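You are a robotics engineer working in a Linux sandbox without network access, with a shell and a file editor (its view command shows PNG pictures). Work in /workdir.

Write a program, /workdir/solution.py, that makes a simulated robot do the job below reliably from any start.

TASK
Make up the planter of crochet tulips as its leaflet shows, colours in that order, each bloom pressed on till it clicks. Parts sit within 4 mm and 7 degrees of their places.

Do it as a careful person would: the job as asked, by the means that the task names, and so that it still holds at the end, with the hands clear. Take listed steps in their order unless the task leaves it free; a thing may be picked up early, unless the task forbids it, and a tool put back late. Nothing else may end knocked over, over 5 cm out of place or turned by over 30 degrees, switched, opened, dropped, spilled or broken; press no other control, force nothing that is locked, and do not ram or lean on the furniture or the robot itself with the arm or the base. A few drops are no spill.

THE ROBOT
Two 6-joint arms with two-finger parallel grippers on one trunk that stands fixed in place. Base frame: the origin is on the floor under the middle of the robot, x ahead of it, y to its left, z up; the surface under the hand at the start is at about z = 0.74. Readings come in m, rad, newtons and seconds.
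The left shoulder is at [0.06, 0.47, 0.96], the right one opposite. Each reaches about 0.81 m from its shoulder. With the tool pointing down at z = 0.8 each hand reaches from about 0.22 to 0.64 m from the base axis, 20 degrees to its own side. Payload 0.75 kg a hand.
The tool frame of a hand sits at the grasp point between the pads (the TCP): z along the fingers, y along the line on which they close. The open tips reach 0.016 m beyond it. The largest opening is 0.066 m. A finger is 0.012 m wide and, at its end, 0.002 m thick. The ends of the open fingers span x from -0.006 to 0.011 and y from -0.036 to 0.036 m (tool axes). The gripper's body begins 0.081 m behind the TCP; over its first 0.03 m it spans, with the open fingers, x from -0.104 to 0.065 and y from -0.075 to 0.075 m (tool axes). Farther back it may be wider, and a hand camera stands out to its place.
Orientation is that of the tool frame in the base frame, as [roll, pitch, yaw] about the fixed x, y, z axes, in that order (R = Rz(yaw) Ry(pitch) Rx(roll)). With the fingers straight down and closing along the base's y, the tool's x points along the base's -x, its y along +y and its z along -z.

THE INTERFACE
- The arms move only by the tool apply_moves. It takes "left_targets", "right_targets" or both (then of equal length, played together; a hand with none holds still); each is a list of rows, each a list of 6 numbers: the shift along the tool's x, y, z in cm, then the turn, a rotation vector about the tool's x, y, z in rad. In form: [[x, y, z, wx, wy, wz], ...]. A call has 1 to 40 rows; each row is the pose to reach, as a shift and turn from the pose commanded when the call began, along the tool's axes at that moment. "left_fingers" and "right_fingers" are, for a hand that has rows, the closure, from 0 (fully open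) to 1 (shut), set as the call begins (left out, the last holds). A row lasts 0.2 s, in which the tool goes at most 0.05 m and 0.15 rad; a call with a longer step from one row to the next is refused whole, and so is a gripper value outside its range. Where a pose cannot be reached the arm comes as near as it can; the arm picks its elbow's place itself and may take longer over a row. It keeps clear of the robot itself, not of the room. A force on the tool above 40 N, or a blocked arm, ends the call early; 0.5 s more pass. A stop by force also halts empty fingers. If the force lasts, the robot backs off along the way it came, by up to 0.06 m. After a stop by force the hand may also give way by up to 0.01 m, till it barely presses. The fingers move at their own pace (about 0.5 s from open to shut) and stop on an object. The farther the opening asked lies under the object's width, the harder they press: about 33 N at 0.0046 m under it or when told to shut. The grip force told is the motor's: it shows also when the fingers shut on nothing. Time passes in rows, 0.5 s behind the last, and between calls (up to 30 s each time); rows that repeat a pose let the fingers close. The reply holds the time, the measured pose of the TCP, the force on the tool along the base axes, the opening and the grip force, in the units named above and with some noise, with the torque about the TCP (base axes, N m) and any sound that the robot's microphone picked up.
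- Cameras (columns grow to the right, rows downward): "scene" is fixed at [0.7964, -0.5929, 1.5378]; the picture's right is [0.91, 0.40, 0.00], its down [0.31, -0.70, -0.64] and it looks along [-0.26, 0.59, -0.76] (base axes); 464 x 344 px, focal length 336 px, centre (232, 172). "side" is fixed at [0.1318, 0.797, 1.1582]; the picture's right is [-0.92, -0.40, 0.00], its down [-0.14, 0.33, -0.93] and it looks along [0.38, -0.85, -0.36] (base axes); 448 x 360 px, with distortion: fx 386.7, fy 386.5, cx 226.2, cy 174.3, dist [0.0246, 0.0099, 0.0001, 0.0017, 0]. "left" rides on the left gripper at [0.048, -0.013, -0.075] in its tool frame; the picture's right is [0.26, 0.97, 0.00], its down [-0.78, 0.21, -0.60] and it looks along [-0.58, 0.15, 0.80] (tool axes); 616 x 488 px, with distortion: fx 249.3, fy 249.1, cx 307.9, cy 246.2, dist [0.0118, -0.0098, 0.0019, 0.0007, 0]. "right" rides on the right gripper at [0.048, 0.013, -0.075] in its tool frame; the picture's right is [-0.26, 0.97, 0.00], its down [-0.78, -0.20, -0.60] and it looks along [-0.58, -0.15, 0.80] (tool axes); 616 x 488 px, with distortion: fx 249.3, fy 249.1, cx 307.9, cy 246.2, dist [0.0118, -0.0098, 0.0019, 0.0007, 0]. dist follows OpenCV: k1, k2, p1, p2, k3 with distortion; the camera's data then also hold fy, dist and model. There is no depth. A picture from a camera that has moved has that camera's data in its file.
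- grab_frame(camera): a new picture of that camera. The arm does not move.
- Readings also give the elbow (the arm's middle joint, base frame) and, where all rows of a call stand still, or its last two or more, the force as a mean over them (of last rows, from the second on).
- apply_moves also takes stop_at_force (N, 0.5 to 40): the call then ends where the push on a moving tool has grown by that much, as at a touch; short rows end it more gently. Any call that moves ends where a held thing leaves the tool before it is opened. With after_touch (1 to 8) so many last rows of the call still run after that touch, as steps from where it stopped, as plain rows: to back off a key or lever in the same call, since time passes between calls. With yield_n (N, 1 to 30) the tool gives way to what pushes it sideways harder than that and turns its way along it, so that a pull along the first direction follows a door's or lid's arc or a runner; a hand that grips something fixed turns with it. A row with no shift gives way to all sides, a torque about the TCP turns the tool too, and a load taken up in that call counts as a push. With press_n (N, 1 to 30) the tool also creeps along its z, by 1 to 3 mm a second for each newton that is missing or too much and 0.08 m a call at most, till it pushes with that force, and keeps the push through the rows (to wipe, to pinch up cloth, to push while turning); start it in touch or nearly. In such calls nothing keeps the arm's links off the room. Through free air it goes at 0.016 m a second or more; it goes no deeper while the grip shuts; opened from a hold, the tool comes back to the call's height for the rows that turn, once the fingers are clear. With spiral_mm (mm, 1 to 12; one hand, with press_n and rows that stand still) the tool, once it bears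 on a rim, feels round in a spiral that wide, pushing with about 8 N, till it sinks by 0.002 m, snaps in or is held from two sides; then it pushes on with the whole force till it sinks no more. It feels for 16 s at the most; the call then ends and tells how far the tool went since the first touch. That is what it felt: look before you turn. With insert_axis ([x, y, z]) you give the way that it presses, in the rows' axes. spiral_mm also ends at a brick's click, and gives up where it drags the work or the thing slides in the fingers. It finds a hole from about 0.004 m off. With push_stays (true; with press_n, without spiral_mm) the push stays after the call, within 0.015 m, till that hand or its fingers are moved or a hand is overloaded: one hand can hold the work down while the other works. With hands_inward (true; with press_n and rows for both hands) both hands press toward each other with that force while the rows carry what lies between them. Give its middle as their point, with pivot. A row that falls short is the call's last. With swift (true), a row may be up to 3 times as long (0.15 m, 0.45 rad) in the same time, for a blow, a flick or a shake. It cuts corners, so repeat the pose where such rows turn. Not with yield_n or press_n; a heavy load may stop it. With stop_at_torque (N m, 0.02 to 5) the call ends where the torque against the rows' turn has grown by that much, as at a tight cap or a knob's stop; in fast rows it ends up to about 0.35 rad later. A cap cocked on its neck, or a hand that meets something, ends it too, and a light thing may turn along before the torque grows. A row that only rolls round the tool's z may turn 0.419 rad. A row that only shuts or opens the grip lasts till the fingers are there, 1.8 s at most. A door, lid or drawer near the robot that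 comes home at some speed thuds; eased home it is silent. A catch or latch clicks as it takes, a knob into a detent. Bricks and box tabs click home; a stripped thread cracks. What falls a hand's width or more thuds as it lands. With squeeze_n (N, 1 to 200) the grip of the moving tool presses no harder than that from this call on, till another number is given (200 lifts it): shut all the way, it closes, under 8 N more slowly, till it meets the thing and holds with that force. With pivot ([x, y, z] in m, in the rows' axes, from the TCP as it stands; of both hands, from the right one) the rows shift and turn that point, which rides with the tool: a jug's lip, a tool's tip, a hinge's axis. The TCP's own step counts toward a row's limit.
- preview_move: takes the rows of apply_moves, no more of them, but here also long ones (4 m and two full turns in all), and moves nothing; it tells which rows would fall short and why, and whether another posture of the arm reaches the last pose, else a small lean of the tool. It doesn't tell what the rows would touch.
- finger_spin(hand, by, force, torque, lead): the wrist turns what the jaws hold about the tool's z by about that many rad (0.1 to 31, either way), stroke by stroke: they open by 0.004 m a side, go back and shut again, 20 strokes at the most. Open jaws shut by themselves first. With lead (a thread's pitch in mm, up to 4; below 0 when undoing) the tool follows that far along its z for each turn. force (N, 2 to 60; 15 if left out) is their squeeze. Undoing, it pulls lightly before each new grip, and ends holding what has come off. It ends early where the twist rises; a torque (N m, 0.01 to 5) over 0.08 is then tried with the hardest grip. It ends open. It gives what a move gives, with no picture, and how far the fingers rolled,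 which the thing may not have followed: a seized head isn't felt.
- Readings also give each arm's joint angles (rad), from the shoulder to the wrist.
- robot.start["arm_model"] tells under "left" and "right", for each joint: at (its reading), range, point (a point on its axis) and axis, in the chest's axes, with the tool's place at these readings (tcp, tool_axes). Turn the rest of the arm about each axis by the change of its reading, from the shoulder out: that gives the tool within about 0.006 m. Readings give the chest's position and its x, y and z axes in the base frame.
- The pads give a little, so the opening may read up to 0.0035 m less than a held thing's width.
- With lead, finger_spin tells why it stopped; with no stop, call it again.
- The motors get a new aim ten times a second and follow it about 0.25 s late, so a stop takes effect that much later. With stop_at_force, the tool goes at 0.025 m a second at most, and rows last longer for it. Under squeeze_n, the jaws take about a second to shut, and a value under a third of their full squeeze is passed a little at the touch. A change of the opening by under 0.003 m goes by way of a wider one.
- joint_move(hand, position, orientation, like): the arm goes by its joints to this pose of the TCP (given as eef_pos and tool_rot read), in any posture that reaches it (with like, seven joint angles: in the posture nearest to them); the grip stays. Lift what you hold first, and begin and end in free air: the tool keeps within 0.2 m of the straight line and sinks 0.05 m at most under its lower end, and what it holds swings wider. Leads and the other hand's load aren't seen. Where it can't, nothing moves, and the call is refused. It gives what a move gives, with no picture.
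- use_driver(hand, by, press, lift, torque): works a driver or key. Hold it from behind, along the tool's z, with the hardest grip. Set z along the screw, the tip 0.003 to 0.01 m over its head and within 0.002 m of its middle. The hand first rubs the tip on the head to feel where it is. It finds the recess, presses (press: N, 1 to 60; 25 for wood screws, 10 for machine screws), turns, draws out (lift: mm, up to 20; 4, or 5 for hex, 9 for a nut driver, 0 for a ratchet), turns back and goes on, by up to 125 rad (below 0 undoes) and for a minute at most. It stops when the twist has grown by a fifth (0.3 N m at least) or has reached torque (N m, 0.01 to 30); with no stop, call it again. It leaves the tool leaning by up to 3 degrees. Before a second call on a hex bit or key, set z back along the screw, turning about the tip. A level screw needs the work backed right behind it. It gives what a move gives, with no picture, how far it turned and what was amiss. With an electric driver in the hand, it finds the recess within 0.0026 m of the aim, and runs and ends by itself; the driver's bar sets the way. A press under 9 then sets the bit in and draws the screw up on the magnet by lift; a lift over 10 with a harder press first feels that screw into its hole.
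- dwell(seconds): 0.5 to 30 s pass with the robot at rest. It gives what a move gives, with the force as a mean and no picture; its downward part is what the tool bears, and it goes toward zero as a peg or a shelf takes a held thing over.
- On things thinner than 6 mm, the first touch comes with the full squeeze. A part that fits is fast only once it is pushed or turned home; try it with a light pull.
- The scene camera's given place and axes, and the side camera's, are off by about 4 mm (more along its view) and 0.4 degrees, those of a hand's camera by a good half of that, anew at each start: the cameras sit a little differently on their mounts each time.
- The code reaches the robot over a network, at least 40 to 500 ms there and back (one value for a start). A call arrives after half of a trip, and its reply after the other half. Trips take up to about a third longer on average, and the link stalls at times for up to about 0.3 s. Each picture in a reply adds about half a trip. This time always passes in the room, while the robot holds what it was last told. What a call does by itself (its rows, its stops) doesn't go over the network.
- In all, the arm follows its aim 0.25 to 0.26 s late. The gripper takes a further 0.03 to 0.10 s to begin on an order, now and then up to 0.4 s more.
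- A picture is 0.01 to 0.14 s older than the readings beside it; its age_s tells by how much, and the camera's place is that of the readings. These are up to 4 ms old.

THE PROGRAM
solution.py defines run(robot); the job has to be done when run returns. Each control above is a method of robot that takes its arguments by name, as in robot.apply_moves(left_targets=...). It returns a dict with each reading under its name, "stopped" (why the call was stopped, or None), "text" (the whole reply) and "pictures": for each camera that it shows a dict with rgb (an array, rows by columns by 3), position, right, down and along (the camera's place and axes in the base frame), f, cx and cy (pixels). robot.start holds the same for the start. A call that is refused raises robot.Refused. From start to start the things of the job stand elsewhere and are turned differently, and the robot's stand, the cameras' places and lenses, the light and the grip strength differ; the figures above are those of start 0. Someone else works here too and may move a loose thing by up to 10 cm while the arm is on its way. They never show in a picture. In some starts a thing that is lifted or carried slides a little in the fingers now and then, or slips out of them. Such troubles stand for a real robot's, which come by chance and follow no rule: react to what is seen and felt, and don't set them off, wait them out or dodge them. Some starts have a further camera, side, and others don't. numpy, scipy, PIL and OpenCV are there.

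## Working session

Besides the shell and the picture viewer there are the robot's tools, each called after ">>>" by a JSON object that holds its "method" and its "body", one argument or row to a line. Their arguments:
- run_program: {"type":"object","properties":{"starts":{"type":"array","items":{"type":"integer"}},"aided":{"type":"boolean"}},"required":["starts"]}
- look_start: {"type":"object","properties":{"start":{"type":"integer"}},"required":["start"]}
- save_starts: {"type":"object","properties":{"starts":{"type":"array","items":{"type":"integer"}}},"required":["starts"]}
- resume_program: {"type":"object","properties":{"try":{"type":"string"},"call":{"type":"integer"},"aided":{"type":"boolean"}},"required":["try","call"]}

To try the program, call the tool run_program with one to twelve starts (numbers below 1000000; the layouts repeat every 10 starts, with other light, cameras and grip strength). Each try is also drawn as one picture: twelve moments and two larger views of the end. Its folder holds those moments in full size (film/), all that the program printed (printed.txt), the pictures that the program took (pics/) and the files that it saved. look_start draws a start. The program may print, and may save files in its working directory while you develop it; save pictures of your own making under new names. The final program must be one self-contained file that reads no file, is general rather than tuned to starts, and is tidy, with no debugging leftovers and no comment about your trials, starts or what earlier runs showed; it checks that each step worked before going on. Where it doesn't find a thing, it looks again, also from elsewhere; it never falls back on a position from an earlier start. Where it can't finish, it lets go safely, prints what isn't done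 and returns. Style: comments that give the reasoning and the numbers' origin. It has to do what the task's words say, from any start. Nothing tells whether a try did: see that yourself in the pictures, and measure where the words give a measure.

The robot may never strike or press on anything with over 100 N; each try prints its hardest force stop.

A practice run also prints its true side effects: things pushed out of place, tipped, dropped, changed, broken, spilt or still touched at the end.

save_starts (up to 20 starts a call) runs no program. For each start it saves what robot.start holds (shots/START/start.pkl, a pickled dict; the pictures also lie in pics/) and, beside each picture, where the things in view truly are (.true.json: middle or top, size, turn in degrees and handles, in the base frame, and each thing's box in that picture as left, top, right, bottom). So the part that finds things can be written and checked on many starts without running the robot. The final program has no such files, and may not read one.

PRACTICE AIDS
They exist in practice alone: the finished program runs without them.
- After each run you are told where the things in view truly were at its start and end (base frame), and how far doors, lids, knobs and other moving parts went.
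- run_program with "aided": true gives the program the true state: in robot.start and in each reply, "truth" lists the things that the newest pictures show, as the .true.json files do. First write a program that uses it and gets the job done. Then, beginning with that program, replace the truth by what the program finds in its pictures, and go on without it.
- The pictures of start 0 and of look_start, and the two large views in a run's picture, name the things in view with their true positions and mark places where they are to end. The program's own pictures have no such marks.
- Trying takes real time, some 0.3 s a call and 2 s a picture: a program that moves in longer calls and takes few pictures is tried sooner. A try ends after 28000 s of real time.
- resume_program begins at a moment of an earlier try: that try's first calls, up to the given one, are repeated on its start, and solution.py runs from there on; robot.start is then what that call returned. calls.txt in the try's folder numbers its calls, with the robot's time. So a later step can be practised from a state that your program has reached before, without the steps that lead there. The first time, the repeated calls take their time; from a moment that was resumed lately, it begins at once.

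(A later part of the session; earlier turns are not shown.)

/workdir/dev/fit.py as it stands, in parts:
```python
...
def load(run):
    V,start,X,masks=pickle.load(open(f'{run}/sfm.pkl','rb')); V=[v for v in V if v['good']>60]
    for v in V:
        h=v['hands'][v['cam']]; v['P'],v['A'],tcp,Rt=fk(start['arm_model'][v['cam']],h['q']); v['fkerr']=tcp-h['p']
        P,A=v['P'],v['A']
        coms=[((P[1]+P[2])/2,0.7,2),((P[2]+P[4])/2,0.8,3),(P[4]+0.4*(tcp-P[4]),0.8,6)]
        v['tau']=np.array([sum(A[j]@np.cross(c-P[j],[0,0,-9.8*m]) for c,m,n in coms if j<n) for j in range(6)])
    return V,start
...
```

>>> {"method": "run_program", "body": {
  "starts": [0,12,8],
  "aided": true
}}

```text
start 0: the program ran to its end; ended at 253 s after 152 calls; force stops 0; side effects: none; picture: runs/008_start0/film.png
truly, at the start (base frame, m): clay planter middle [0.561, -0.029, 0.763], turned -94.0 degrees; soil pad middle [0.449, -0.032, 0.766], turned -95.0 degrees; tulip stem middle [0.484, 0.173, 0.814], turned -87.0 degrees; leaf pair middle [0.385, 0.372, 0.776], turned 102.0 degrees; tulip stem middle [0.524, 0.174, 0.814], turned -87.0 degrees; leaf pair middle [0.629, 0.311, 0.776], turned 122.0 degrees; tulip stem middle [0.57, 0.175, 0.814], turned -87.0 degrees; leaf pair middle [0.752, 0.285, 0.776], turned -144.0 degrees; tulip stem middle [0.608, 0.178, 0.814], turned -87.0 degrees; leaf pair middle [0.435, 0.265, 0.776], turned -83.0 degrees; tulip stem middle [0.651, 0.177, 0.814], turned -87.0 degrees; leaf pair middle [0.543, 0.359, 0.776], turned -13.0 degrees; crochet toadstool middle [0.364, 0.159, 0.769], turned 75.0 degrees; tulip bloom middle [0.646, -0.225, 0.76], turned 17.0 degrees; tulip bloom middle [0.481, -0.249, 0.76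], turned 111.0 degrees; tulip bloom middle [0.545, -0.308, 0.76], turned 111.0 degrees
truly, at the end (base frame, m): clay planter middle [0.561, -0.029, 0.763], turned -94.0 degrees; soil pad middle [0.449, -0.032, 0.766], turned -95.0 degrees; tulip stem middle [0.484, 0.173, 0.814], turned -87.0 degrees; leaf pair middle [0.385, 0.372, 0.776], turned 102.0 degrees; tulip stem middle [0.524, 0.174, 0.814], turned -87.0 degrees; leaf pair middle [0.629, 0.311, 0.776], turned 122.0 degrees; tulip stem middle [0.57, 0.175, 0.814], turned -87.0 degrees; leaf pair middle [0.752, 0.285, 0.776], turned -144.0 degrees; tulip stem middle [0.608, 0.178, 0.814], turned -87.0 degrees; leaf pair middle [0.435, 0.265, 0.776], turned -83.0 degrees; tulip stem middle [0.651, 0.177, 0.814], turned -87.0 degrees; leaf pair middle [0.543, 0.359, 0.776], turned -13.0 degrees; crochet toadstool middle [0.364, 0.159, 0.769], turned 75.0 degrees; tulip bloom middle [0.646, -0.225, 0.76], turned 17.0 degrees; tulip bloom middle [0.481, -0.249, 0.76], turned 111.0 degrees; tulip bloom middle [0.545, -0.308, 0.76], turned 111.0 degrees

start 12: the program ran to its end; ended at 198 s after 144 calls; force stops 0; side effects: none; picture: runs/008_start12/film.png
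truly, at the start (base frame, m): clay planter middle [0.444, 0.168, 0.763], turned 176.0 degrees; soil pad middle [0.441, -0.073, 0.766], turned 21.0 degrees; tulip stem middle [0.45, 0.268, 0.814], turned -87.0 degrees; leaf pair middle [0.233, 0.22, 0.776], turned -113.0 degrees; tulip stem middle [0.489, 0.269, 0.814], turned -87.0 degrees; leaf pair middle [0.614, 0.404, 0.776], turned -87.0 degrees; tulip stem middle [0.535, 0.269, 0.814], turned -87.0 degrees; leaf pair middle [0.663, 0.153, 0.776], turned -31.0 degrees; tulip stem middle [0.573, 0.273, 0.814], turned -87.0 degrees; leaf pair middle [0.483, 0.363, 0.776], turned 136.0 degrees; tulip stem middle [0.617, 0.272, 0.814], turned -87.0 degrees; leaf pair middle [0.764, 0.477, 0.776], turned 132.0 degrees; crochet toadstool middle [0.712, 0.357, 0.769], turned 106.0 degrees; tulip bloom middle [0.592, 0.061, 0.76], turned 83.0 degrees; tulip bloom middle [0.677, -0.156, 0.76], turned -151.0 degrees; tulip bloom middle [0.576, -0.259, 0.76], turned 87.0 degrees
truly, at the end (base frame, m): clay planter middle [0.444, 0.168, 0.763], turned 176.0 degrees; soil pad middle [0.441, -0.073, 0.766], turned 21.0 degrees; tulip stem middle [0.45, 0.268, 0.814], turned -87.0 degrees; leaf pair middle [0.233, 0.22, 0.776], turned -113.0 degrees; tulip stem middle [0.489, 0.269, 0.814], turned -87.0 degrees; leaf pair middle [0.614, 0.404, 0.776], turned -87.0 degrees; tulip stem middle [0.535, 0.269, 0.814], turned -87.0 degrees; leaf pair middle [0.663, 0.153, 0.776], turned -31.0 degrees; tulip stem middle [0.573, 0.273, 0.814], turned -87.0 degrees; leaf pair middle [0.483, 0.363, 0.776], turned 136.0 degrees; tulip stem middle [0.617, 0.272, 0.814], turned -87.0 degrees; leaf pair middle [0.764, 0.477,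 0.776], turned 132.0 degrees; crochet toadstool middle [0.712, 0.357, 0.769], turned 106.0 degrees; tulip bloom middle [0.592, 0.061, 0.76], turned 83.0 degrees; tulip bloom middle [0.677, -0.156, 0.76], turned -151.0 degrees; tulip bloom middle [0.576, -0.259, 0.76], turned 87.0 degrees

start 8: the program ran to its end; ended at 198 s after 144 calls; force stops 0; side effects: none; picture: runs/008_start8/film.png
truly, at the start (base frame, m): clay planter middle [0.552, -0.06, 0.763], turned 96.0 degrees; soil pad middle [0.445, 0.05, 0.766], turned -90.0 degrees; tulip stem middle [0.471, 0.261, 0.814], turned -94.0 degrees; leaf pair middle [0.522, 0.429, 0.776], turned 74.0 degrees; tulip stem middle [0.51, 0.258, 0.814], turned -94.0 degrees; leaf pair middle [0.532, 0.152, 0.776], turned 177.0 degrees; tulip stem middle [0.556, 0.253, 0.814], turned -94.0 degrees; leaf pair middle [0.292, 0.219, 0.776], turned 61.0 degrees; tulip stem middle [0.594, 0.252, 0.814], turned -94.0 degrees; leaf pair middle [0.623, 0.383, 0.776], turned -104.0 degrees; tulip stem middle [0.637, 0.246, 0.814], turned -94.0 degrees; leaf pair middle [0.382, 0.434, 0.776], turned 154.0 degrees; crochet toadstool middle [0.676, 0.141, 0.769], turned -6.0 degrees; tulip bloom middle [0.674, -0.175, 0.76], turned 35.0 degrees; tulip bloom middle [0.384, -0.167, 0.76], turned -82.0 degrees; tulip bloom middle [0.674, 0.052, 0.76], turned -55.0 degrees
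truly, at the end (base frame, m): clay planter middle [0.552, -0.06, 0.763], turned 96.0 degrees; soil pad middle [0.445, 0.05, 0.766], turned -90.0 degrees; tulip stem middle [0.471, 0.261, 0.814], turned -94.0 degrees; leaf pair middle [0.522, 0.429, 0.776], turned 74.0 degrees; tulip stem middle [0.51, 0.258, 0.814], turned -94.0 degrees; leaf pair middle [0.532, 0.152, 0.776], turned 177.0 degrees; tulip stem middle [0.556, 0.253, 0.814], turned -94.0 degrees; leaf pair middle [0.292, 0.219, 0.776], turned 61.0 degrees; tulip stem middle [0.594, 0.252, 0.814], turned -94.0 degrees; leaf pair middle [0.623, 0.383, 0.776], turned -104.0 degrees; tulip stem middle [0.637, 0.246, 0.814], turned -94.0 degrees; leaf pair middle [0.382, 0.434, 0.776], turned 154.0 degrees; crochet toadstool middle [0.676, 0.141, 0.769], turned -6.0 degrees; tulip bloom middle [0.674, -0.175, 0.76], turned 35.0 degrees; tulip bloom middle [0.384, -0.167, 0.76], turned -82.0 degrees; tulip bloom middle [0.674, 0.052, 0.76], turned -55.0 degrees
```

```bash
cd /workdir; cat > dev/t_id.py <<'E'
import pickle,numpy as np,glob,sys
np.set_printoptions(precision=2,suppress=True,linewidth=170)
for f in sorted(glob.glob(sys.argv[1]+'*/out.pkl')):
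    o=pickle.load(open(f,'rb'))['log']
    for s in('left','right'):
        l=[r for r in o if r['side']==s and r['tag']=='small']
        lag=np.array([r['aim']-r['q'] for r in l])*1e3; sg=np.sign([r['goal']-r['q0'] for r in l]); tau=np.array([r['tau'] for r in l]); T=np.array([r['J'].T@r['F'] for r in l])
        print(f,s)
        for j in range(6):
            A=np.c_[np.ones(len(l)),-tau[:,j],sg[:,j],sg[:,j]*np.abs(tau[:,j])] if j in(1,2) else np.c_[np.ones(len(l)),-tau[:,j],sg[:,j]]
            x=np.linalg.lstsq(A,lag[:,j],rcond=1e-6)[0]; B=A[:,:3]; y=np.linalg.lstsq(np.c_[B[:,:2],lag[:,j]],T[:,j],rcond=1e-6)[0]
            print('  j',j,'tau',tau[:,j].mean().round(2),tau[:,j].std().round(2),'c,sag,stick',x,'res',(A@x-lag[:,j]).std().round(2),'torque fit',y*[1,1,1000],(np.c_[B[:,:2],lag[:,j]]@y-T[:,j]).std().round(2))
E
python3 dev/t_id.py runs/008
```

```text
runs/008_start0/out.pkl left
  j 0 tau 0.0 0.0 c,sag,stick [-0.33  0.    3.4 ] res 1.99 torque fit [ -0.09   0.   -23.31] 0.49
  j 1 tau 5.59 1.97 c,sag,stick [-1.85  2.79  6.24  0.86] res 3.47 torque fit [  0.01   0.1  -36.44] 0.88
  j 2 tau 3.56 0.1 c,sag,stick [-11.16  -0.7  -51.77  16.05] res 3.9 torque fit [ -17.8    -4.52 -169.83] 1.47
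  j 3 tau -0.06 0.14 c,sag,stick [-0.63 14.57  2.75] res 2.4 torque fit [  0.01   0.12 -22.64] 0.19
  j 4 tau 0.08 0.1 c,sag,stick [-0.78  7.43  2.4 ] res 3.07 torque fit [ -0.73  -2.6  -68.21] 1.37
  j 5 tau -0.0 0.0 c,sag,stick [-0.75  0.    4.85] res 3.06 torque fit [ 0.01  0.   -6.21] 0.04
runs/008_start0/out.pkl right
  j 0 tau 0.0 0.0 c,sag,stick [0.2  0.   4.28] res 1.77 torque fit [ -0.05   0.   -17.12] 0.3
  j 1 tau 5.38 1.09 c,sag,stick [6.17 3.93 5.9  0.78] res 2.07 torque fit [ -1.57  -0.26 -19.84] 0.75
  j 2 tau 3.53 0.11 c,sag,stick [-5.91  1.14 16.67 -2.7 ] res 4.3 torque fit [   3.52    1.52 -206.57] 1.08
  j 3 tau -0.04 0.12 c,sag,stick [ 0.38 13.75  2.82] res 1.81 torque fit [  0.03   0.49 -17.75] 0.22
  j 4 tau 0.06 0.09 c,sag,stick [ 0.22 20.18 -0.  ] res 2.38 torque fit [-0.01 -0.71 12.55] 1.26
  j 5 tau -0.0 0.0 c,sag,stick [ 0.82 -0.    5.03] res 3.14 torque fit [  0.02   0.   -11.68] 0.05
runs/008_start12/out.pkl left
  j 0 tau 0.0 0.0 c,sag,stick [-0.83  0.    2.74] res 2.11 torque fit [-0.12  0.   10.45] 0.32
  j 1 tau 5.58 1.97 c,sag,stick [2.17 3.3  0.83 1.68] res 2.51 torque fit [ -0.07   0.04 -15.9 ] 0.86
  j 2 tau 3.56 0.1 c,sag,stick [21.19  8.47 11.45 -1.02] res 4.26 torque fit [  -4.1    -0.65 -163.99] 1.0
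  j 3 tau -0.06 0.14 c,sag,stick [ 0.73 16.32  2.57] res 2.0 torque fit [ 0.01  0.15 -4.36] 0.19
  j 4 tau 0.08 0.1 c,sag,stick [-2.55 -3.58  2.9 ] res 3.19 torque fit [-0.51 -1.96 85.04] 1.26
  j 5 tau -0.0 0.0 c,sag,stick [-1.64  0.    4.75] res 3.13 torque fit [-0.    0.   -9.09] 0.05
runs/008_start12/out.pkl right
  j 0 tau 0.0 0.0 c,sag,stick [0.1  0.   4.38] res 1.52 torque fit [  0.08   0.   -22.32] 0.26
  j 1 tau 5.38 1.07 c,sag,stick [-4.79  1.82  0.97  1.64] res 2.45 torque fit [ -1.64  -0.27 -21.85] 0.75
  j 2 tau 3.53 0.11 c,sag,stick [-43.33  -8.84  18.56  -2.65] res 4.02 torque fit [  -3.39   -0.41 -177.99] 1.09
  j 3 tau -0.04 0.12 c,sag,stick [ 0.79 11.52  2.18] res 2.4 torque fit [  0.09   0.64 -16.42] 0.16
  j 4 tau 0.06 0.09 c,sag,stick [ 0.5  15.97  1.76] res 3.04 torque fit [-0.08 -2.39 76.52] 1.26
  j 5 tau -0.0 0.0 c,sag,stick [0.38 0.   5.59] res 2.87 torque fit [ 0.01  0.   -8.85] 0.05
runs/008_start8/out.pkl left
  j 0 tau 0.0 0.0 c,sag,stick [-0.43  0.    3.45] res 2.51 torque fit [-0.15  0.   -9.26] 0.43
  j 1 tau 5.59 1.95 c,sag,stick [-4.12  2.26  5.52  1.05] res 1.67 torque fit [ -0.14   0.   -19.71] 0.93
  j 2 tau 3.56 0.1 c,sag,stick [ 15.16   7.17 -15.67   6.36] res 3.41 torque fit [  -7.1    -1.42 -181.6 ] 1.25
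  j 3 tau -0.06 0.14 c,sag,stick [-0.23 25.69  1.16] res 2.16 torque fit [ -0.     0.26 -15.42] 0.2
  j 4 tau 0.08 0.1 c,sag,stick [ 0.35 11.47  1.41] res 3.65 torque fit [ -0.64  -1.79 -46.48] 1.38
  j 5 tau -0.0 0.0 c,sag,stick [-1.62  0.    3.03] res 3.71 torque fit [ 0.01  0.   -6.48] 0.05
runs/008_start8/out.pkl right
  j 0 tau 0.0 0.0 c,sag,stick [0.24 0.   6.26] res 2.11 torque fit [  0.04   0.   -31.5 ] 0.23
  j 1 tau 5.38 1.06 c,sag,stick [1.2  3.07 3.81 1.48] res 2.08 torque fit [ -1.54  -0.23 -27.56] 0.74
  j 2 tau 3.53 0.11 c,sag,stick [-42.3   -9.1  -10.69   5.22] res 3.6 torque fit [  -9.14   -2.03 -215.41] 0.6
  j 3 tau -0.04 0.12 c,sag,stick [ 0.19 23.21  1.25] res 1.93 torque fit [  0.07   1.   -14.77] 0.19
  j 4 tau 0.06 0.09 c,sag,stick [-0.76  8.52  3.07] res 3.47 torque fit [  0.03  -3.07 105.27] 1.14
  j 5 tau 0.0 0.0 c,sag,stick [0.48 0.   4.51] res 3.39 torque fit [  0.01   0.   -11.5 ] 0.05
```

```bash
cd /workdir && ls && wc -l src/* dev/* && cat build.py
```

```text
build.py
crop.py
dev
geo.py
mont.py
pics
runs
shots
solution.py
src
start0
tools_truth.py
v
  265 src/10_kinematics.py
  198 src/20_calibration.py
  106 src/30_arm.py
   63 dev/anch.py
   44 dev/ba_test.py
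   38 dev/base0.py
   27 dev/e1.py
   25 dev/e2.py
   18 dev/e3.py
   36 dev/e4.py
   51 dev/fit.py
   19 dev/kin0.py
   69 dev/sfm.py
   19 dev/t_cal.py
   12 dev/t_id.py
  990 total
#!/usr/bin/env python3
import sys,glob
s=''.join(open(f).read() for f in sorted(glob.glob('/workdir/src/*.py')))
for f in sys.argv[1:]: s+='\n\n'+open(f).read()
open('/workdir/solution.py','w').write(s.rstrip('\n')+'\n')
compile(s,'solution.py','exec')
```

```bash
cd /workdir && cat src/10_kinematics.py
```

```text
import itertools
from dataclasses import dataclass, field

import cv2
import numpy as np
from scipy import ndimage, sparse
from scipy.optimize import least_squares
from scipy.spatial import cKDTree
from scipy.spatial.transform import Rotation

# ----------------------------------------------------------------------------
# Geometry helpers. Lengths are in m and angles in rad, in the base frame.
# ----------------------------------------------------------------------------

MM = 1e-3
DEG = np.pi / 180
UP = np.array([0.0, 0.0, 1.0])
TABLE_Z = 0.74


def unit(v):
    v = np.asarray(v, float)
    return v / np.maximum(np.linalg.norm(v, axis=-1, keepdims=True), 1e-12)


def length(v):
    return np.linalg.norm(v, axis=-1)


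def wrap(angle, period=2 * np.pi):
    return (angle + period / 2) % period - period / 2


def turn(rotvec):
    return Rotation.from_rotvec(rotvec).as_matrix()


def rotvec_of(R):
    return Rotation.from_matrix(R).as_rotvec()


def about(axis, angle):
    """Rotations about the x, y or z axis (0, 1, 2), for any array of angles."""
    c, s = np.cos(angle), np.sin(angle)
    i, j = (axis + 1) % 3, (axis + 2) % 3
    R = np.zeros(np.shape(angle) + (3, 3))
    R[..., axis, axis] = 1
    R[..., i, i], R[..., j, j], R[..., j, i], R[..., i, j] = c, c, s, -s
    return R


def apply(R, v):
    return np.einsum("...ij,...j->...i", R, v)


def transposed(R):
    return np.swapaxes(R, -1, -2)


def cross_matrix(v):
    return np.cross(np.eye(3), v[..., None, :])


def swing(a, b):
    """The smallest rotation that takes direction a to direction b."""
    axis = np.cross(a, b)
    if length(axis) < 1e-9:
        axis = np.cross(a, [1.0, 0.1, 0.0])
    return turn(unit(axis) * np.arctan2(length(np.cross(a, b)), np.dot(a, b)))


def leaning(heading, tilt):
    """Tool axes: fingers down, then leant forward by tilt toward heading.

    The fingers close along a level line and the camera is on the underside,
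    from where it sees the foot of a held part and what lies below it.
    """
    heading, tilt = np.broadcast_arrays(heading, tilt)
    return about(2, heading) @ about(1, np.pi - tilt)


@dataclass
class Pose:
    """Place and axes of a frame (or of an array of frames)."""
    p: np.ndarray
    R: np.ndarray

    def __matmul__(self, other):
        return Pose(self.p + apply(self.R, other.p), self.R @ other.R)

    def __getitem__(self, index):
        return Pose(self.p[index], self.R[index])

    def inverse(self):
        return Pose(-apply(transposed(self.R), self.p), transposed(self.R))

    def place(self, points):
        """Points given in this frame, in the outer frame."""
        return np.asarray(points) @ transposed(self.R) + self.p[..., None, :] \
            if np.ndim(points) > 1 else apply(self.R, np.asarray(points, float)) + self.p

    def local(self, points):
        return (np.asarray(points) - self.p) @ self.R

    def shifted(self, shift):
        p = self.p + shift
        return Pose(p, np.broadcast_to(self.R, p.shape + (3,)))

    def nudged(self, step):
        """Shifted by step[:3] and turned about its own origin by step[3:]."""
        return Pose(self.p + step[:3], turn(step[3:]) @ self.R)

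    def toward(self, goal, share):
        share = np.asarray(share, float)[..., None]
        return Pose(self.p + share * (goal.p - self.p),
                    turn(share * rotvec_of(goal.R @ self.R.T)) @ self.R)


def standing(x, y, yaw=0.0, z=TABLE_Z):
    return Pose(np.array([x, y, z], float), about(2, yaw))


def yaw_of(pose):
    return np.arctan2(pose.R[1, 0], pose.R[0, 0])


# ----------------------------------------------------------------------------
# The arm's kinematics, and how its readings differ from the truth
# ----------------------------------------------------------------------------

JOINTS = [0, 1, 3, 4, 5, 6]  # the third of the seven readings is a dummy

# What is unknown about an arm at each start, with its likely size. The task
# gives 2 to 6 degrees for the hand (mostly in the wrist's three joints) and a
# good half of 4 mm and 0.4 degrees for the camera's seat.
OFFSETS, FLEX, BASE_SHIFT, BASE_TILT = slice(0, 6), slice(6, 9), slice(9, 12), slice(12, 14)
CAMERA_SHIFT, CAMERA_TURN = slice(14, 17), slice(17, 20)
ERROR_SIZES = np.r_[np.array([1.5, 1, 1.5, 4, 4, 4]) * DEG, [0.1 * DEG, 0.15 * DEG, 0.3 * DEG],
                    [4 * MM] * 3, [0.2 * DEG] * 2, [3 * MM] * 3, [0.25 * DEG] * 3]


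class Chain:
    """Six joints: swivel, shoulder, elbow, forearm twist, wrist bend, roll.

    All functions take arrays of postures or poses. "Read" angles are what the
    motors report; "true" angles have the calibrated errors added.
    """

    def __init__(self, start, side):
        model = start["arm_model"][side]
        point, axis = (np.array(model[key], float)[JOINTS] for key in ("point", "axis"))
        tcp, at = np.array(model["tcp"]), np.array(model["at"])[JOINTS]
        # The left arm mirrors the right: its axial joints count the other way.
        forward = [UP, axis[1], axis[2], point[4] - point[2], axis[4], tcp - point[4]]
        self.sign = np.sign((axis * forward).sum(1))
        self.limits = np.sort(np.array(model["range"])[JOINTS] * self.sign[:, None], axis=1)
        self.shoulder = point[1] + np.round(start["chest position"], 3)
        self.upper, self.fore = length(point[2] - point[1]), length(point[4] - point[2])
        self.hand = length(tcp - point[4])
        # The upper arm is cranked: it leans by this much at a reading of zero.
        upper = about(2, -self.sign[0] * at[0]) @ (point[2] - point[1])
        self.crank = np.arctan2(upper[0], upper[2]) - at[1]
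        self.errors = np.zeros(len(ERROR_SIZES))
        picture = start["pictures"][side]
        axes = np.array([picture["right"], picture["down"], picture["along"]]).T
        camera = Pose(np.array(picture["position"]), Rotation.from_matrix(axes).as_matrix())
        self.nominal_mount = tool_reading(start, side).inverse() @ camera

    def links(self, q):
        """Elbow, wrist, tool pose and joint axes of the faultless arm."""
        q = np.asarray(q, float)
        swivel = about(2, q[..., 0])
        upper = swivel @ about(1, q[..., 1] + self.crank)
        fore = swivel @ about(1, q[..., 1] + q[..., 2])
        twisted = fore @ about(2, q[..., 3])
        R = twisted @ about(1, q[..., 4]) @ about(2, q[..., 5])
        elbow = self.shoulder + self.upper * upper[..., 2]
        wrist = elbow + self.fore * fore[..., 2]
        axes = np.stack([swivel[..., 2], swivel[..., 1], swivel[..., 1],
                         fore[..., 2], twisted[..., 1], R[..., 2]], axis=-2)
        return elbow, wrist, Pose(wrist + self.hand * R[..., 2], R), axes

    def nominal(self, q):
        return self.links(q)[2]

    def _lever(self, q, links, point):
        """Speed of a point on the arm per unit speed of each joint."""
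        elbow, wrist, _, axes = links
        shoulder = np.broadcast_to(self.shoulder, elbow.shape)
        pivots = np.stack([shoulder, shoulder, elbow, wrist, wrist, wrist], axis=-2)
        return np.cross(axes, point[..., None, :] - pivots)

    def jacobian(self, q):
        links = self.links(q)
        return transposed(np.concatenate([self._lever(q, links, links[2].p), links[3]], axis=-1))

    def weight_torque(self, q):
        """Gravity's torque on each joint (N m), for links of about 0.8 kg each."""
        links = elbow, wrist, tool, _ = self.links(q)
        middles = [((self.shoulder + elbow) / 2, 2), ((elbow + wrist) / 2, 3),
                   (0.6 * wrist + 0.4 * tool.p, 6)]
        return sum(-7.8 * self._lever(q, links, middle)[..., 2] * (np.arange(6) < carried_by)
                   for middle, carried_by in middles)

    def _misreading(self, q, errors):
        flex = np.zeros(6)
        flex[[1, 2, 4]] = errors[FLEX]
        return errors[OFFSETS] + flex * self.weight_torque(q)

    def _base(self, errors):
        R = turn(np.r_[errors[BASE_TILT], 0])
        return Pose(self.shoulder + errors[BASE_SHIFT] - R @ self.shoulder, R)

    def mount(self, errors=None):
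        """The hand camera's pose in the tool frame."""
        errors = self.errors if errors is None else errors
        return self.nominal_mount.nudged(np.r_[errors[CAMERA_SHIFT], errors[CAMERA_TURN]])

    def tool(self, q, errors=None):
        """Where the tool truly is at these read angles."""
        errors = self.errors if errors is None else errors
        return self._base(errors) @ self.nominal(q + self._misreading(q, errors))

    def camera(self, q, errors=None):
        return self.tool(q, errors) @ self.mount(errors)

    def solve(self, pose):
        """Read angles that truly put the tool at pose: elbow up, wrist bend positive."""
        pose = self._base(self.errors).inverse() @ pose
        wrist = pose.p - self.hand * pose.R[..., 2] - self.shoulder
        swivel = np.arctan2(wrist[..., 1], wrist[..., 0])
        a, b, c = self.upper, self.fore, length(wrist)
        bend = np.arccos(np.clip((c * c - a * a - b * b) / (2 * a * b), -1, 1))
        lean = (np.arctan2(length(wrist[..., :2]), wrist[..., 2])
                - np.arctan2(b * np.sin(bend), a + b * np.cos(bend)))
        W = transposed(about(2, swivel) @ about(1, lean + bend)) @ pose.R
        true = np.stack([swivel, lean - self.crank, bend + self.crank,
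                         np.arctan2(W[..., 1, 2], W[..., 0, 2]),
                         np.arccos(np.clip(W[..., 2, 2], -1, 1)),
                         np.arctan2(W[..., 2, 1], -W[..., 2, 0])], axis=-1)
        return true - self._misreading(true - self.errors[OFFSETS], self.errors)

    def ease(self, q):
        """How far (rad) a posture is from joint stops, a straight elbow and a straight wrist."""
        stops = np.minimum(q - self.limits[:, 0], self.limits[:, 1] - q).min(-1) - 0.08
        true = q + self.errors[OFFSETS]
        elbow = np.minimum(q[..., 2], true[..., 2]) - self.crank - 0.25
        wrist = np.minimum(q[..., 4], true[..., 4]) - 0.15
        return np.minimum(stops, np.minimum(elbow, wrist))

    def read(self, reply, side):
        """Joint angles from a reply: the TCP is told more finely than they are."""
        coarse = self.sign * np.array(reply[side + "_joint angles"])[JOINTS]
        told, model = tool_reading(reply, side), self.nominal(coarse)
        miss = np.r_[told.p - model.p, rotvec_of(told.R @ model.R.T)]
        weight = 1 / np.array([0.1 * MM] * 3 + [0.6e-3] * 3)
        rows = np.vstack([self.jacobian(coarse) * weight[:, None], np.eye(6) / 0.7e-3])
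        return coarse + np.linalg.lstsq(rows, np.r_[miss * weight, np.zeros(6)], rcond=None)[0]


def tool_reading(reply, side):
    return Pose(np.array(reply[side + "_eef_pos"], float),
                Rotation.from_euler("xyz", reply[side + "_tool_rot"]).as_matrix())
```

```bash
cd /workdir && cat src/20_calibration.py src/30_arm.py dev/e4.py
```

```text
# ----------------------------------------------------------------------------
# Pictures, and the calibration of both arms from them
# ----------------------------------------------------------------------------

class View:
    """A hand camera's picture, with the posture in which it was taken."""

    def __init__(self, picture, side, q, opening, chain):
        self.rgb = np.ascontiguousarray(picture["rgb"], np.uint8)
        self.side, self.q, self.opening = side, np.array(q), opening
        self.lens = np.array([[picture["f"], 0, picture["cx"]],
                              [0, picture.get("fy", picture["f"]), picture["cy"]], [0, 0, 1]])
        self.distortion = np.array(picture.get("dist", np.zeros(5)), float)
        self.focal = picture["f"]
        self.tool, self.pose = chain.tool(self.q), chain.camera(self.q)
        self.cache = {}

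    def project(self, points):
        """Pixels of points; those behind the camera land far outside the picture."""
        x, y, z = np.moveaxis(self.pose.local(points), -1, 0)
        z = np.maximum(z, 1e-3)
        x, y = x / z, y / z
        r2 = np.minimum(x * x + y * y, 3.0)  # the lens model ends at the corners
        k1, k2, p1, p2, k3 = self.distortion
        radial = 1 + r2 * (k1 + r2 * (k2 + r2 * k3))
        near = r2 < 3.0
        u = x * radial + near * (2 * p1 * x * y + p2 * (r2 + 2 * x * x))
        v = y * radial + near * (2 * p2 * x * y + p1 * (r2 + 2 * y * y))
        return np.stack([u, v], -1) * np.diag(self.lens)[:2] + self.lens[:2, 2]

    def normalised(self, pixels):
        pixels = np.asarray(pixels, float).reshape(-1, 1, 2)
        if not len(pixels):
            return np.zeros((0, 2))
        return cv2.undistortPoints(pixels, self.lens, self.distortion)[:, 0]

    def rays(self, pixels):
        flat = self.normalised(pixels)
        return unit(np.c_[flat, np.ones(len(flat))]) @ self.pose.R.T

    def at_height(self, pixels, z):
        rays = self.rays(pixels)
        return self.pose.p + rays * (z - self.pose.p[2]) / np.minimum(rays[:, 2:], -1e-3)

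    def inside(self, pixels, border=2):
        height, width = self.rgb.shape[:2]
        u, v = pixels[..., 0], pixels[..., 1]
        return (u >= border) & (v >= border) & (u <= width - 1 - border) & (v <= height - 1 - border)

    def pixel_size(self, point):
        return length(point - self.pose.p) / self.focal

    def remember(self, key, compute):
        if key not in self.cache:
            self.cache[key] = compute()
        return self.cache[key]


def meet(origins, directions):
    """The point nearest to several rays, and how firmly they fix it (0 if parallel)."""
    across = np.eye(3) - directions[:, :, None] * directions[:, None, :]
    normal = across.sum(0)
    point = np.linalg.solve(normal + 1e-9 * np.eye(3), apply(across, origins).sum(0))
    return point, np.linalg.eigvalsh(normal)[0]


def keypoints(view):
    """RootSIFT features of a picture, apart from the dark fingers."""
    def compute():
        bright = cv2.GaussianBlur(view.rgb.max(2), (0, 0), 3)
        usable = (bright > 0.12 * np.percentile(bright, 90)) & ~finger_mask(view)
        sift = cv2.SIFT_create(1200, contrastThreshold=0.02, enable_precise_upscale=True)
        grey = cv2.cvtColor(view.rgb, cv2.COLOR_RGB2GRAY)
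        found, described = sift.detectAndCompute(grey, usable.astype(np.uint8))
        if len(found) < 2:
            return np.zeros((0, 2)), np.zeros((0, 128), np.float32)
        return np.array([k.pt for k in found]), np.sqrt(described / described.sum(1, keepdims=True))
    return view.remember("keypoints", compute)


def match(first, second):
    """Index pairs of features that look alike and fit one motion between two views."""
    (pixels_a, looks_a), (pixels_b, looks_b) = keypoints(first), keypoints(second)
    if min(len(pixels_a), len(pixels_b)) < 20:
        return []
    gaps = np.sqrt(np.maximum(2 - 2 * looks_a @ looks_b.T, 0))
    a, b = np.arange(len(gaps)), gaps.argmin(1)
    best, runner_up = np.partition(gaps, 1, axis=1)[:, :2].T
    keep = (best < 0.75 * runner_up) & (gaps.argmin(0)[b] == a)
    # Even uncalibrated, both rays lie within some 12 degrees of one plane with the baseline.
    plane = unit(np.cross(second.pose.p - first.pose.p, first.rays(pixels_a)))
    keep &= np.abs((plane * second.rays(pixels_b[b])).sum(1)) < 0.2
    a, b = a[keep], b[keep]
    if len(a) < 16:
        return []
    _, fits = cv2.findEssentialMat(first.normalised(pixels_a[a]), second.normalised(pixels_b[b]),
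                                   np.eye(3), cv2.RANSAC, 0.999, 0.8 / first.focal)
    if fits is None or fits.sum() < 14:
        return []
    return list(zip(a[fits.ravel() > 0], b[fits.ravel() > 0]))


def feature_tracks(views):
    """Points of the room seen in three or more views, and each sighting of them."""
    first = np.r_[0, np.cumsum([len(keypoints(view)[0]) for view in views])]
    pairs = np.array([(first[i] + a, first[j] + b)
                      for i, j in itertools.combinations(range(len(views)), 2)
                      for a, b in match(views[i], views[j])]).reshape(-1, 2)
    graph = sparse.coo_matrix((np.ones(len(pairs)), pairs.T), shape=(first[-1],) * 2)
    label = sparse.csgraph.connected_components(graph, directed=False)[1]
    view_of = np.repeat(np.arange(len(views)), np.diff(first))
    flat = np.vstack([view.normalised(keypoints(view)[0]) for view in views])
    rays = np.vstack([view.rays(keypoints(view)[0]) for view in views])
    origins = np.array([view.pose.p for view in views])[view_of]
    points, members = [], []
    for track in np.flatnonzero(np.bincount(label) >= 3):
        seen = np.flatnonzero(label == track)
        point, firmness = meet(origins[seen], rays[seen])
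        ranges = ((point - origins[seen]) * rays[seen]).sum(1)
        if len(set(view_of[seen])) == len(seen) and firmness > 0.02 and \
                0.1 < ranges.min() and ranges.max() < 1.5:
            points.append(point)
            members.append(seen)
    if not points:
        raise Trouble("the pictures have nothing in common to calibrate on")
    seen = np.concatenate(members)
    point_of = np.repeat(np.arange(len(points)), [len(m) for m in members])
    return np.array(points), view_of[seen], point_of, flat[seen]


def calibrate(views, chains):
    """Bundle adjustment: find the arms' errors that make all pictures agree.

    Each view also gets a little slack of its own, for the readings' rounding.
    Returns the points found and how many sightings each view has that fit.
    """
    points, view_of, point_of, flat = feature_tracks(views)
    sides, size, count = list(chains), len(ERROR_SIZES), len(views)
    q = np.array([view.q for view in views])
    own = [np.array([view.side == side for view in views]) for side in sides]
    focal = views[0].focal
    spread = np.r_[np.tile(ERROR_SIZES, 2), np.tile([0.2 * MM] * 3 + [0.7e-3] * 3, count)]
    x = np.r_[np.concatenate([chains[side].errors for side in sides]), np.zeros(6 * count)]

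    def cameras(x):
        p, R = np.zeros((count, 3)), np.zeros((count, 3, 3))
        for k, side in enumerate(sides):
            pose = chains[side].camera(q[own[k]], x[k * size:(k + 1) * size])
            p[own[k]], R[own[k]] = pose.p, pose.R
        slack = x[2 * size:].reshape(count, 6)
        return Pose(p + slack[:, :3], turn(slack[:, 3:]) @ R)

    def blocks(values, column_block):
        """Sparse matrix with one block for each sighting."""
        return sparse.bsr_matrix((values, column_block, np.arange(len(values) + 1)),
                                 shape=(2 * len(values), values.shape[2] * (column_block.max() + 1)))

    for tolerance in (30, 20, 12, 8, 5, 3, 2, 1.5, 1, 1, 0.7, 0.7, 0.7, 0.7):  # pixels
        pose = cameras(x)
        motion = np.c_[np.zeros((6 * count, 2 * size)), np.eye(6 * count)]
        for k in range(2 * size):
            moved = cameras(x + 1e-5 * (np.arange(len(x)) == k))
            motion[:, k] = np.c_[moved.p - pose.p, rotvec_of(moved.R @ transposed(pose.R))].ravel() / 1e-5
        offset = points[point_of] - pose.p[view_of]
        local = apply(transposed(pose.R)[view_of], offset)
        depth = np.maximum(local[:, 2:], 0.03)
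        miss = (local[:, :2] / depth - flat) * focal
        weight = 1 / np.sqrt(1 + (miss ** 2).sum(1) / tolerance ** 2) / max(0.4, tolerance / 3)
        by_local = np.concatenate([np.broadcast_to(np.eye(2), (len(miss), 2, 2)),
                                   -(local[:, :2] / depth)[:, :, None]], axis=2) * (focal / depth)[:, None]
        by_point = by_local @ transposed(pose.R)[view_of] * weight[:, None, None]
        by_view = np.concatenate([-by_point, by_point @ cross_matrix(offset)], axis=2)
        A, B = blocks(by_view, view_of).tocsr(), blocks(by_point, point_of).tocsr()
        A.resize(A.shape[0], 6 * count)
        residual = (miss * weight[:, None]).ravel()
        # Schur's complement: the points drop out of the normal equations.
        normal = np.tile(100 * np.eye(3), (len(points), 1, 1))
        np.add.at(normal, point_of, transposed(by_point) @ by_point)
        inverse = sparse.bsr_matrix((np.linalg.inv(normal), np.arange(len(points)), np.arange(len(points) + 1)))
        coupling = A.T @ B
        reduced = (A.T @ A - coupling @ inverse @ coupling.T).toarray()
        slope = A.T @ residual - coupling @ (inverse @ (B.T @ residual))
        step = -np.linalg.solve(motion.T @ reduced @ motion + np.diag(spread ** -2),
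                                motion.T @ slope + x / spread ** 2)
        points -= (inverse @ (B.T @ residual + coupling.T @ (motion @ step))).reshape(-1, 3)
        x += step

    for k, side in enumerate(sides):
        chains[side].errors = x[k * size:(k + 1) * size].copy()
    pose = cameras(x)
    for k, view in enumerate(views):
        view.pose = pose[k]
        view.tool = view.pose @ chains[view.side].mount().inverse()
    fits = length(miss) < 1.0
    sure = np.bincount(point_of, fits, len(points)) >= 3
    return points[sure], np.bincount(view_of, fits, count)


# ----------------------------------------------------------------------------
# Moving a soft, sticky arm precisely
# ----------------------------------------------------------------------------

class Trouble(Exception):
    """A step that did not work and that its own retries could not mend."""


FULL_OPENING = 66 * MM

SAG = np.array([0, 4.0, 4.0, 4, 4, 0]) * 1e-3
STICK = np.array([4, 12, 7, 3, 4, 4]) * 1e-3


class Arm:
    def __init__(self, link, side):
        self.link, self.side = link, side
        self.chain = Chain(link.robot.start, side)
        self.update(link.robot.start)
        self.bias = np.zeros(6)
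        self.aim = self.q + self.sag(self.q)

    def update(self, reply):
        self.q = self.chain.read(reply, self.side)
        self.opening = reply[self.side + "_gripper_width"]
        self.grip_force = reply[self.side + "_grasp_force"]
        self.force = np.array(reply.get(self.side + "_mean force", reply[self.side + "_contact_force"]))

    @property
    def tool(self):
        return self.chain.tool(self.q)

    def sag(self, q):
        return self.bias - SAG * self.chain.weight_torque(q)

    def send(self, aims, **options):
        """Command joint aims, as the rows that apply_moves takes."""
        for first in range(0, len(aims), 40):
            rows = self.chain.nominal(self.aim).inverse() @ self.chain.nominal(aims[first:first + 40])
            reply = self.link.call("apply_moves", **options, **{
                self.side + "_targets": np.c_[rows.p * 100, rotvec_of(rows.R)].tolist()})
            self.aim = aims[first:first + 40][-1]
            if reply["stopped"]:
                break
        return reply

    def paced(self, path, stride):
        pose = self.chain.nominal(path)
        effort = np.max([length(np.diff(pose.p, axis=0)) / stride,
                         length(rotvec_of(pose.R[1:] @ transposed(pose.R[:-1]))) / 0.11,
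                         np.abs(np.diff(path, axis=0)).max(1) / 0.15], axis=0)
        done = np.r_[0, np.cumsum(effort + 1e-9)]
        rows = int(np.ceil(done[-1])) + 1
        share = np.cumsum(np.minimum(1, np.minimum(np.arange(rows) + 0.5, rows - 0.5 - np.arange(rows))))
        marks = np.r_[0, share / share[-1]] * done[-1]
        return np.stack([np.interp(marks, done, joint) for joint in path.T], axis=1)

    def follow(self, path, stride=0.03, relax=True, **options):
        path = self.paced(np.vstack([self.q, path]), stride)
        push = STICK * np.clip(np.diff(path, axis=0) / 0.3e-3, -1, 1)
        aims = path[1:] + self.sag(path[1:]) + push
        tail = [aims[-1]] + ([aims[-1] - push[-1]] if relax else [])
        return self.send(np.vstack([aims] + tail), **options)

    def straight(self, goal, **options):
        return self.follow(self.chain.solve(self.tool.toward(goal, np.linspace(0, 1, 16)[1:])), **options)

    def swing_to(self, q, **options):
        return self.follow(np.linspace(self.q, q, 30)[1:], **options)

    def jump(self, q):
        aim = q + self.sag(q)
        pose = self.chain.nominal(aim)
        reply = self.link.call("joint_move", hand=self.side, position=pose.p.tolist(),
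                               orientation=Rotation.from_matrix(pose.R).as_euler("xyz").tolist(),
                               like=np.insert(aim * self.chain.sign, 2, 0.0).tolist())
        self.aim = aim
        return reply

    def fingers(self, opening, **options):
        return self.send(self.aim[None], **options,
                         **{self.side + "_fingers": float(np.clip(1 - opening / FULL_OPENING, 0, 1))})

    def look(self):
        picture = self.link.robot.grab_frame(camera=self.side)["pictures"][self.side]
        return View(picture, self.side, self.q, self.opening, self.chain)


class Link:
    def __init__(self, robot):
        self.robot = robot
        self.arms = {side: Arm(self, side) for side in ("left", "right")}

    def call(self, name, **arguments):
        reply = getattr(self.robot, name)(**arguments)
        for arm in self.arms.values():
            arm.update(reply)
        return reply


def finger_mask(view):
    m = cv2.GaussianBlur(view.rgb.max(2), (0, 0), 2) < 0.3 * np.percentile(view.rgb.max(2), 80)
    m[:150] = False
    return cv2.dilate(cv2.morphologyEx(m.astype(np.uint8), cv2.MORPH_OPEN, np.ones((15, 15))), np.ones((13, 13))) > 0


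import pickle
def run(robot):
    link=Link(robot); A=link.arms; log=[]; views=[]; rng=np.random.default_rng(2)
    def rec(a,tag,goal,q0): log.append(dict(side=a.side,tag=tag,q=a.q,aim=a.aim,goal=goal,q0=q0,tau=a.chain.weight_torque(a.q),J=a.chain.jacobian(a.q),F=np.r_[a.force,last[a.side+'_torque']]))
    for side,sg in (('right',-1),('left',1)):
        a=A[side]; a.jump(a.chain.solve(Pose(np.array([0.35,0.45*sg,1.05]),leaning(0,0.1))))
    for side,sg in (('right',-1),('left',1)):
        a=A[side]; n=0
        while n<14:
            p=np.array([rng.uniform(0.28,0.62),sg*rng.uniform(-0.05,0.45),rng.uniform(0.95,1.08)])
            hd=np.arctan2(0.05*sg-p[1],0.65-p[0])+rng.uniform(-0.6,0.6)
            q=a.chain.solve(Pose(p,leaning(hd,rng.uniform(-15,40)*DEG)))
            if a.chain.ease(q)<0.05 or abs(hd)>1.4: continue
            q0=a.q; last=a.swing_to(q,relax=False); rec(a,'big',q,q0)
            for k in range(2):
                q0=a.q; g=a.q+rng.choice([-1,1],6)*0.035; last=a.swing_to(g,relax=False); rec(a,'small',g,q0)
            q0=a.q; last=a.send(np.array([a.q+a.sag(a.q)]*3)); rec(a,'rest',g,q0)
            views.append(a.look()); n+=1
        a.swing_to(a.chain.solve(Pose(np.array([0.35,0.45*sg,1.05]),leaning(0,0.1))))
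    calibrate(views,{s:a.chain for s,a in A.items()})
    L,R=A['left'],A['right']; scan=[]
    if 'side' in robot.start['pictures'] and abs(robot.start['left_eef_pos'][0]-0.357)<1e-3:
        c=np.array([0.40,0.03,1.0])
        def aimed(eye,at):
            d=unit(at-eye); hd=np.arctan2(d[1],d[0])+0.19; t=np.arccos(-d[2])-33*DEG; Rt=leaning(hd,t)
            return Pose(eye-Rt@R.chain.mount().p,Rt)
        R.swing_to(R.chain.solve(aimed(np.array([0.36,-0.27,1.14]),c+[0,0,0.10])))
        for op in (0.066,0.0,0.03):
            L.fingers(op)
            for hd in (np.arange(-135,181,45) if op==0.066 else (0,-90,-45)):
                q=L.chain.solve(Pose(c,leaning(hd*DEG-0.4,0)))
                if L.chain.ease(q)<-0.05: continue
                L.swing_to(q); v=R.look(); scan.append((v,L.tool,L.opening))
            scan.append((L.look(),L.tool,L.opening))
        L.fingers(0.066)
    pickle.dump(dict(log=log,views=[v.__dict__|dict(cache={},pose=(v.pose.p,v.pose.R),tool=(v.tool.p,v.tool.R)) for v in views],scan=[(v.__dict__|dict(cache={},pose=(v.pose.p,v.pose.R),tool=(v.tool.p,v.tool.R)),(t.p,t.R),o) for v,t,o in scan],err={s:a.chain.errors for s,a in A.items()},start=robot.start),open('out.pkl','wb'))
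```

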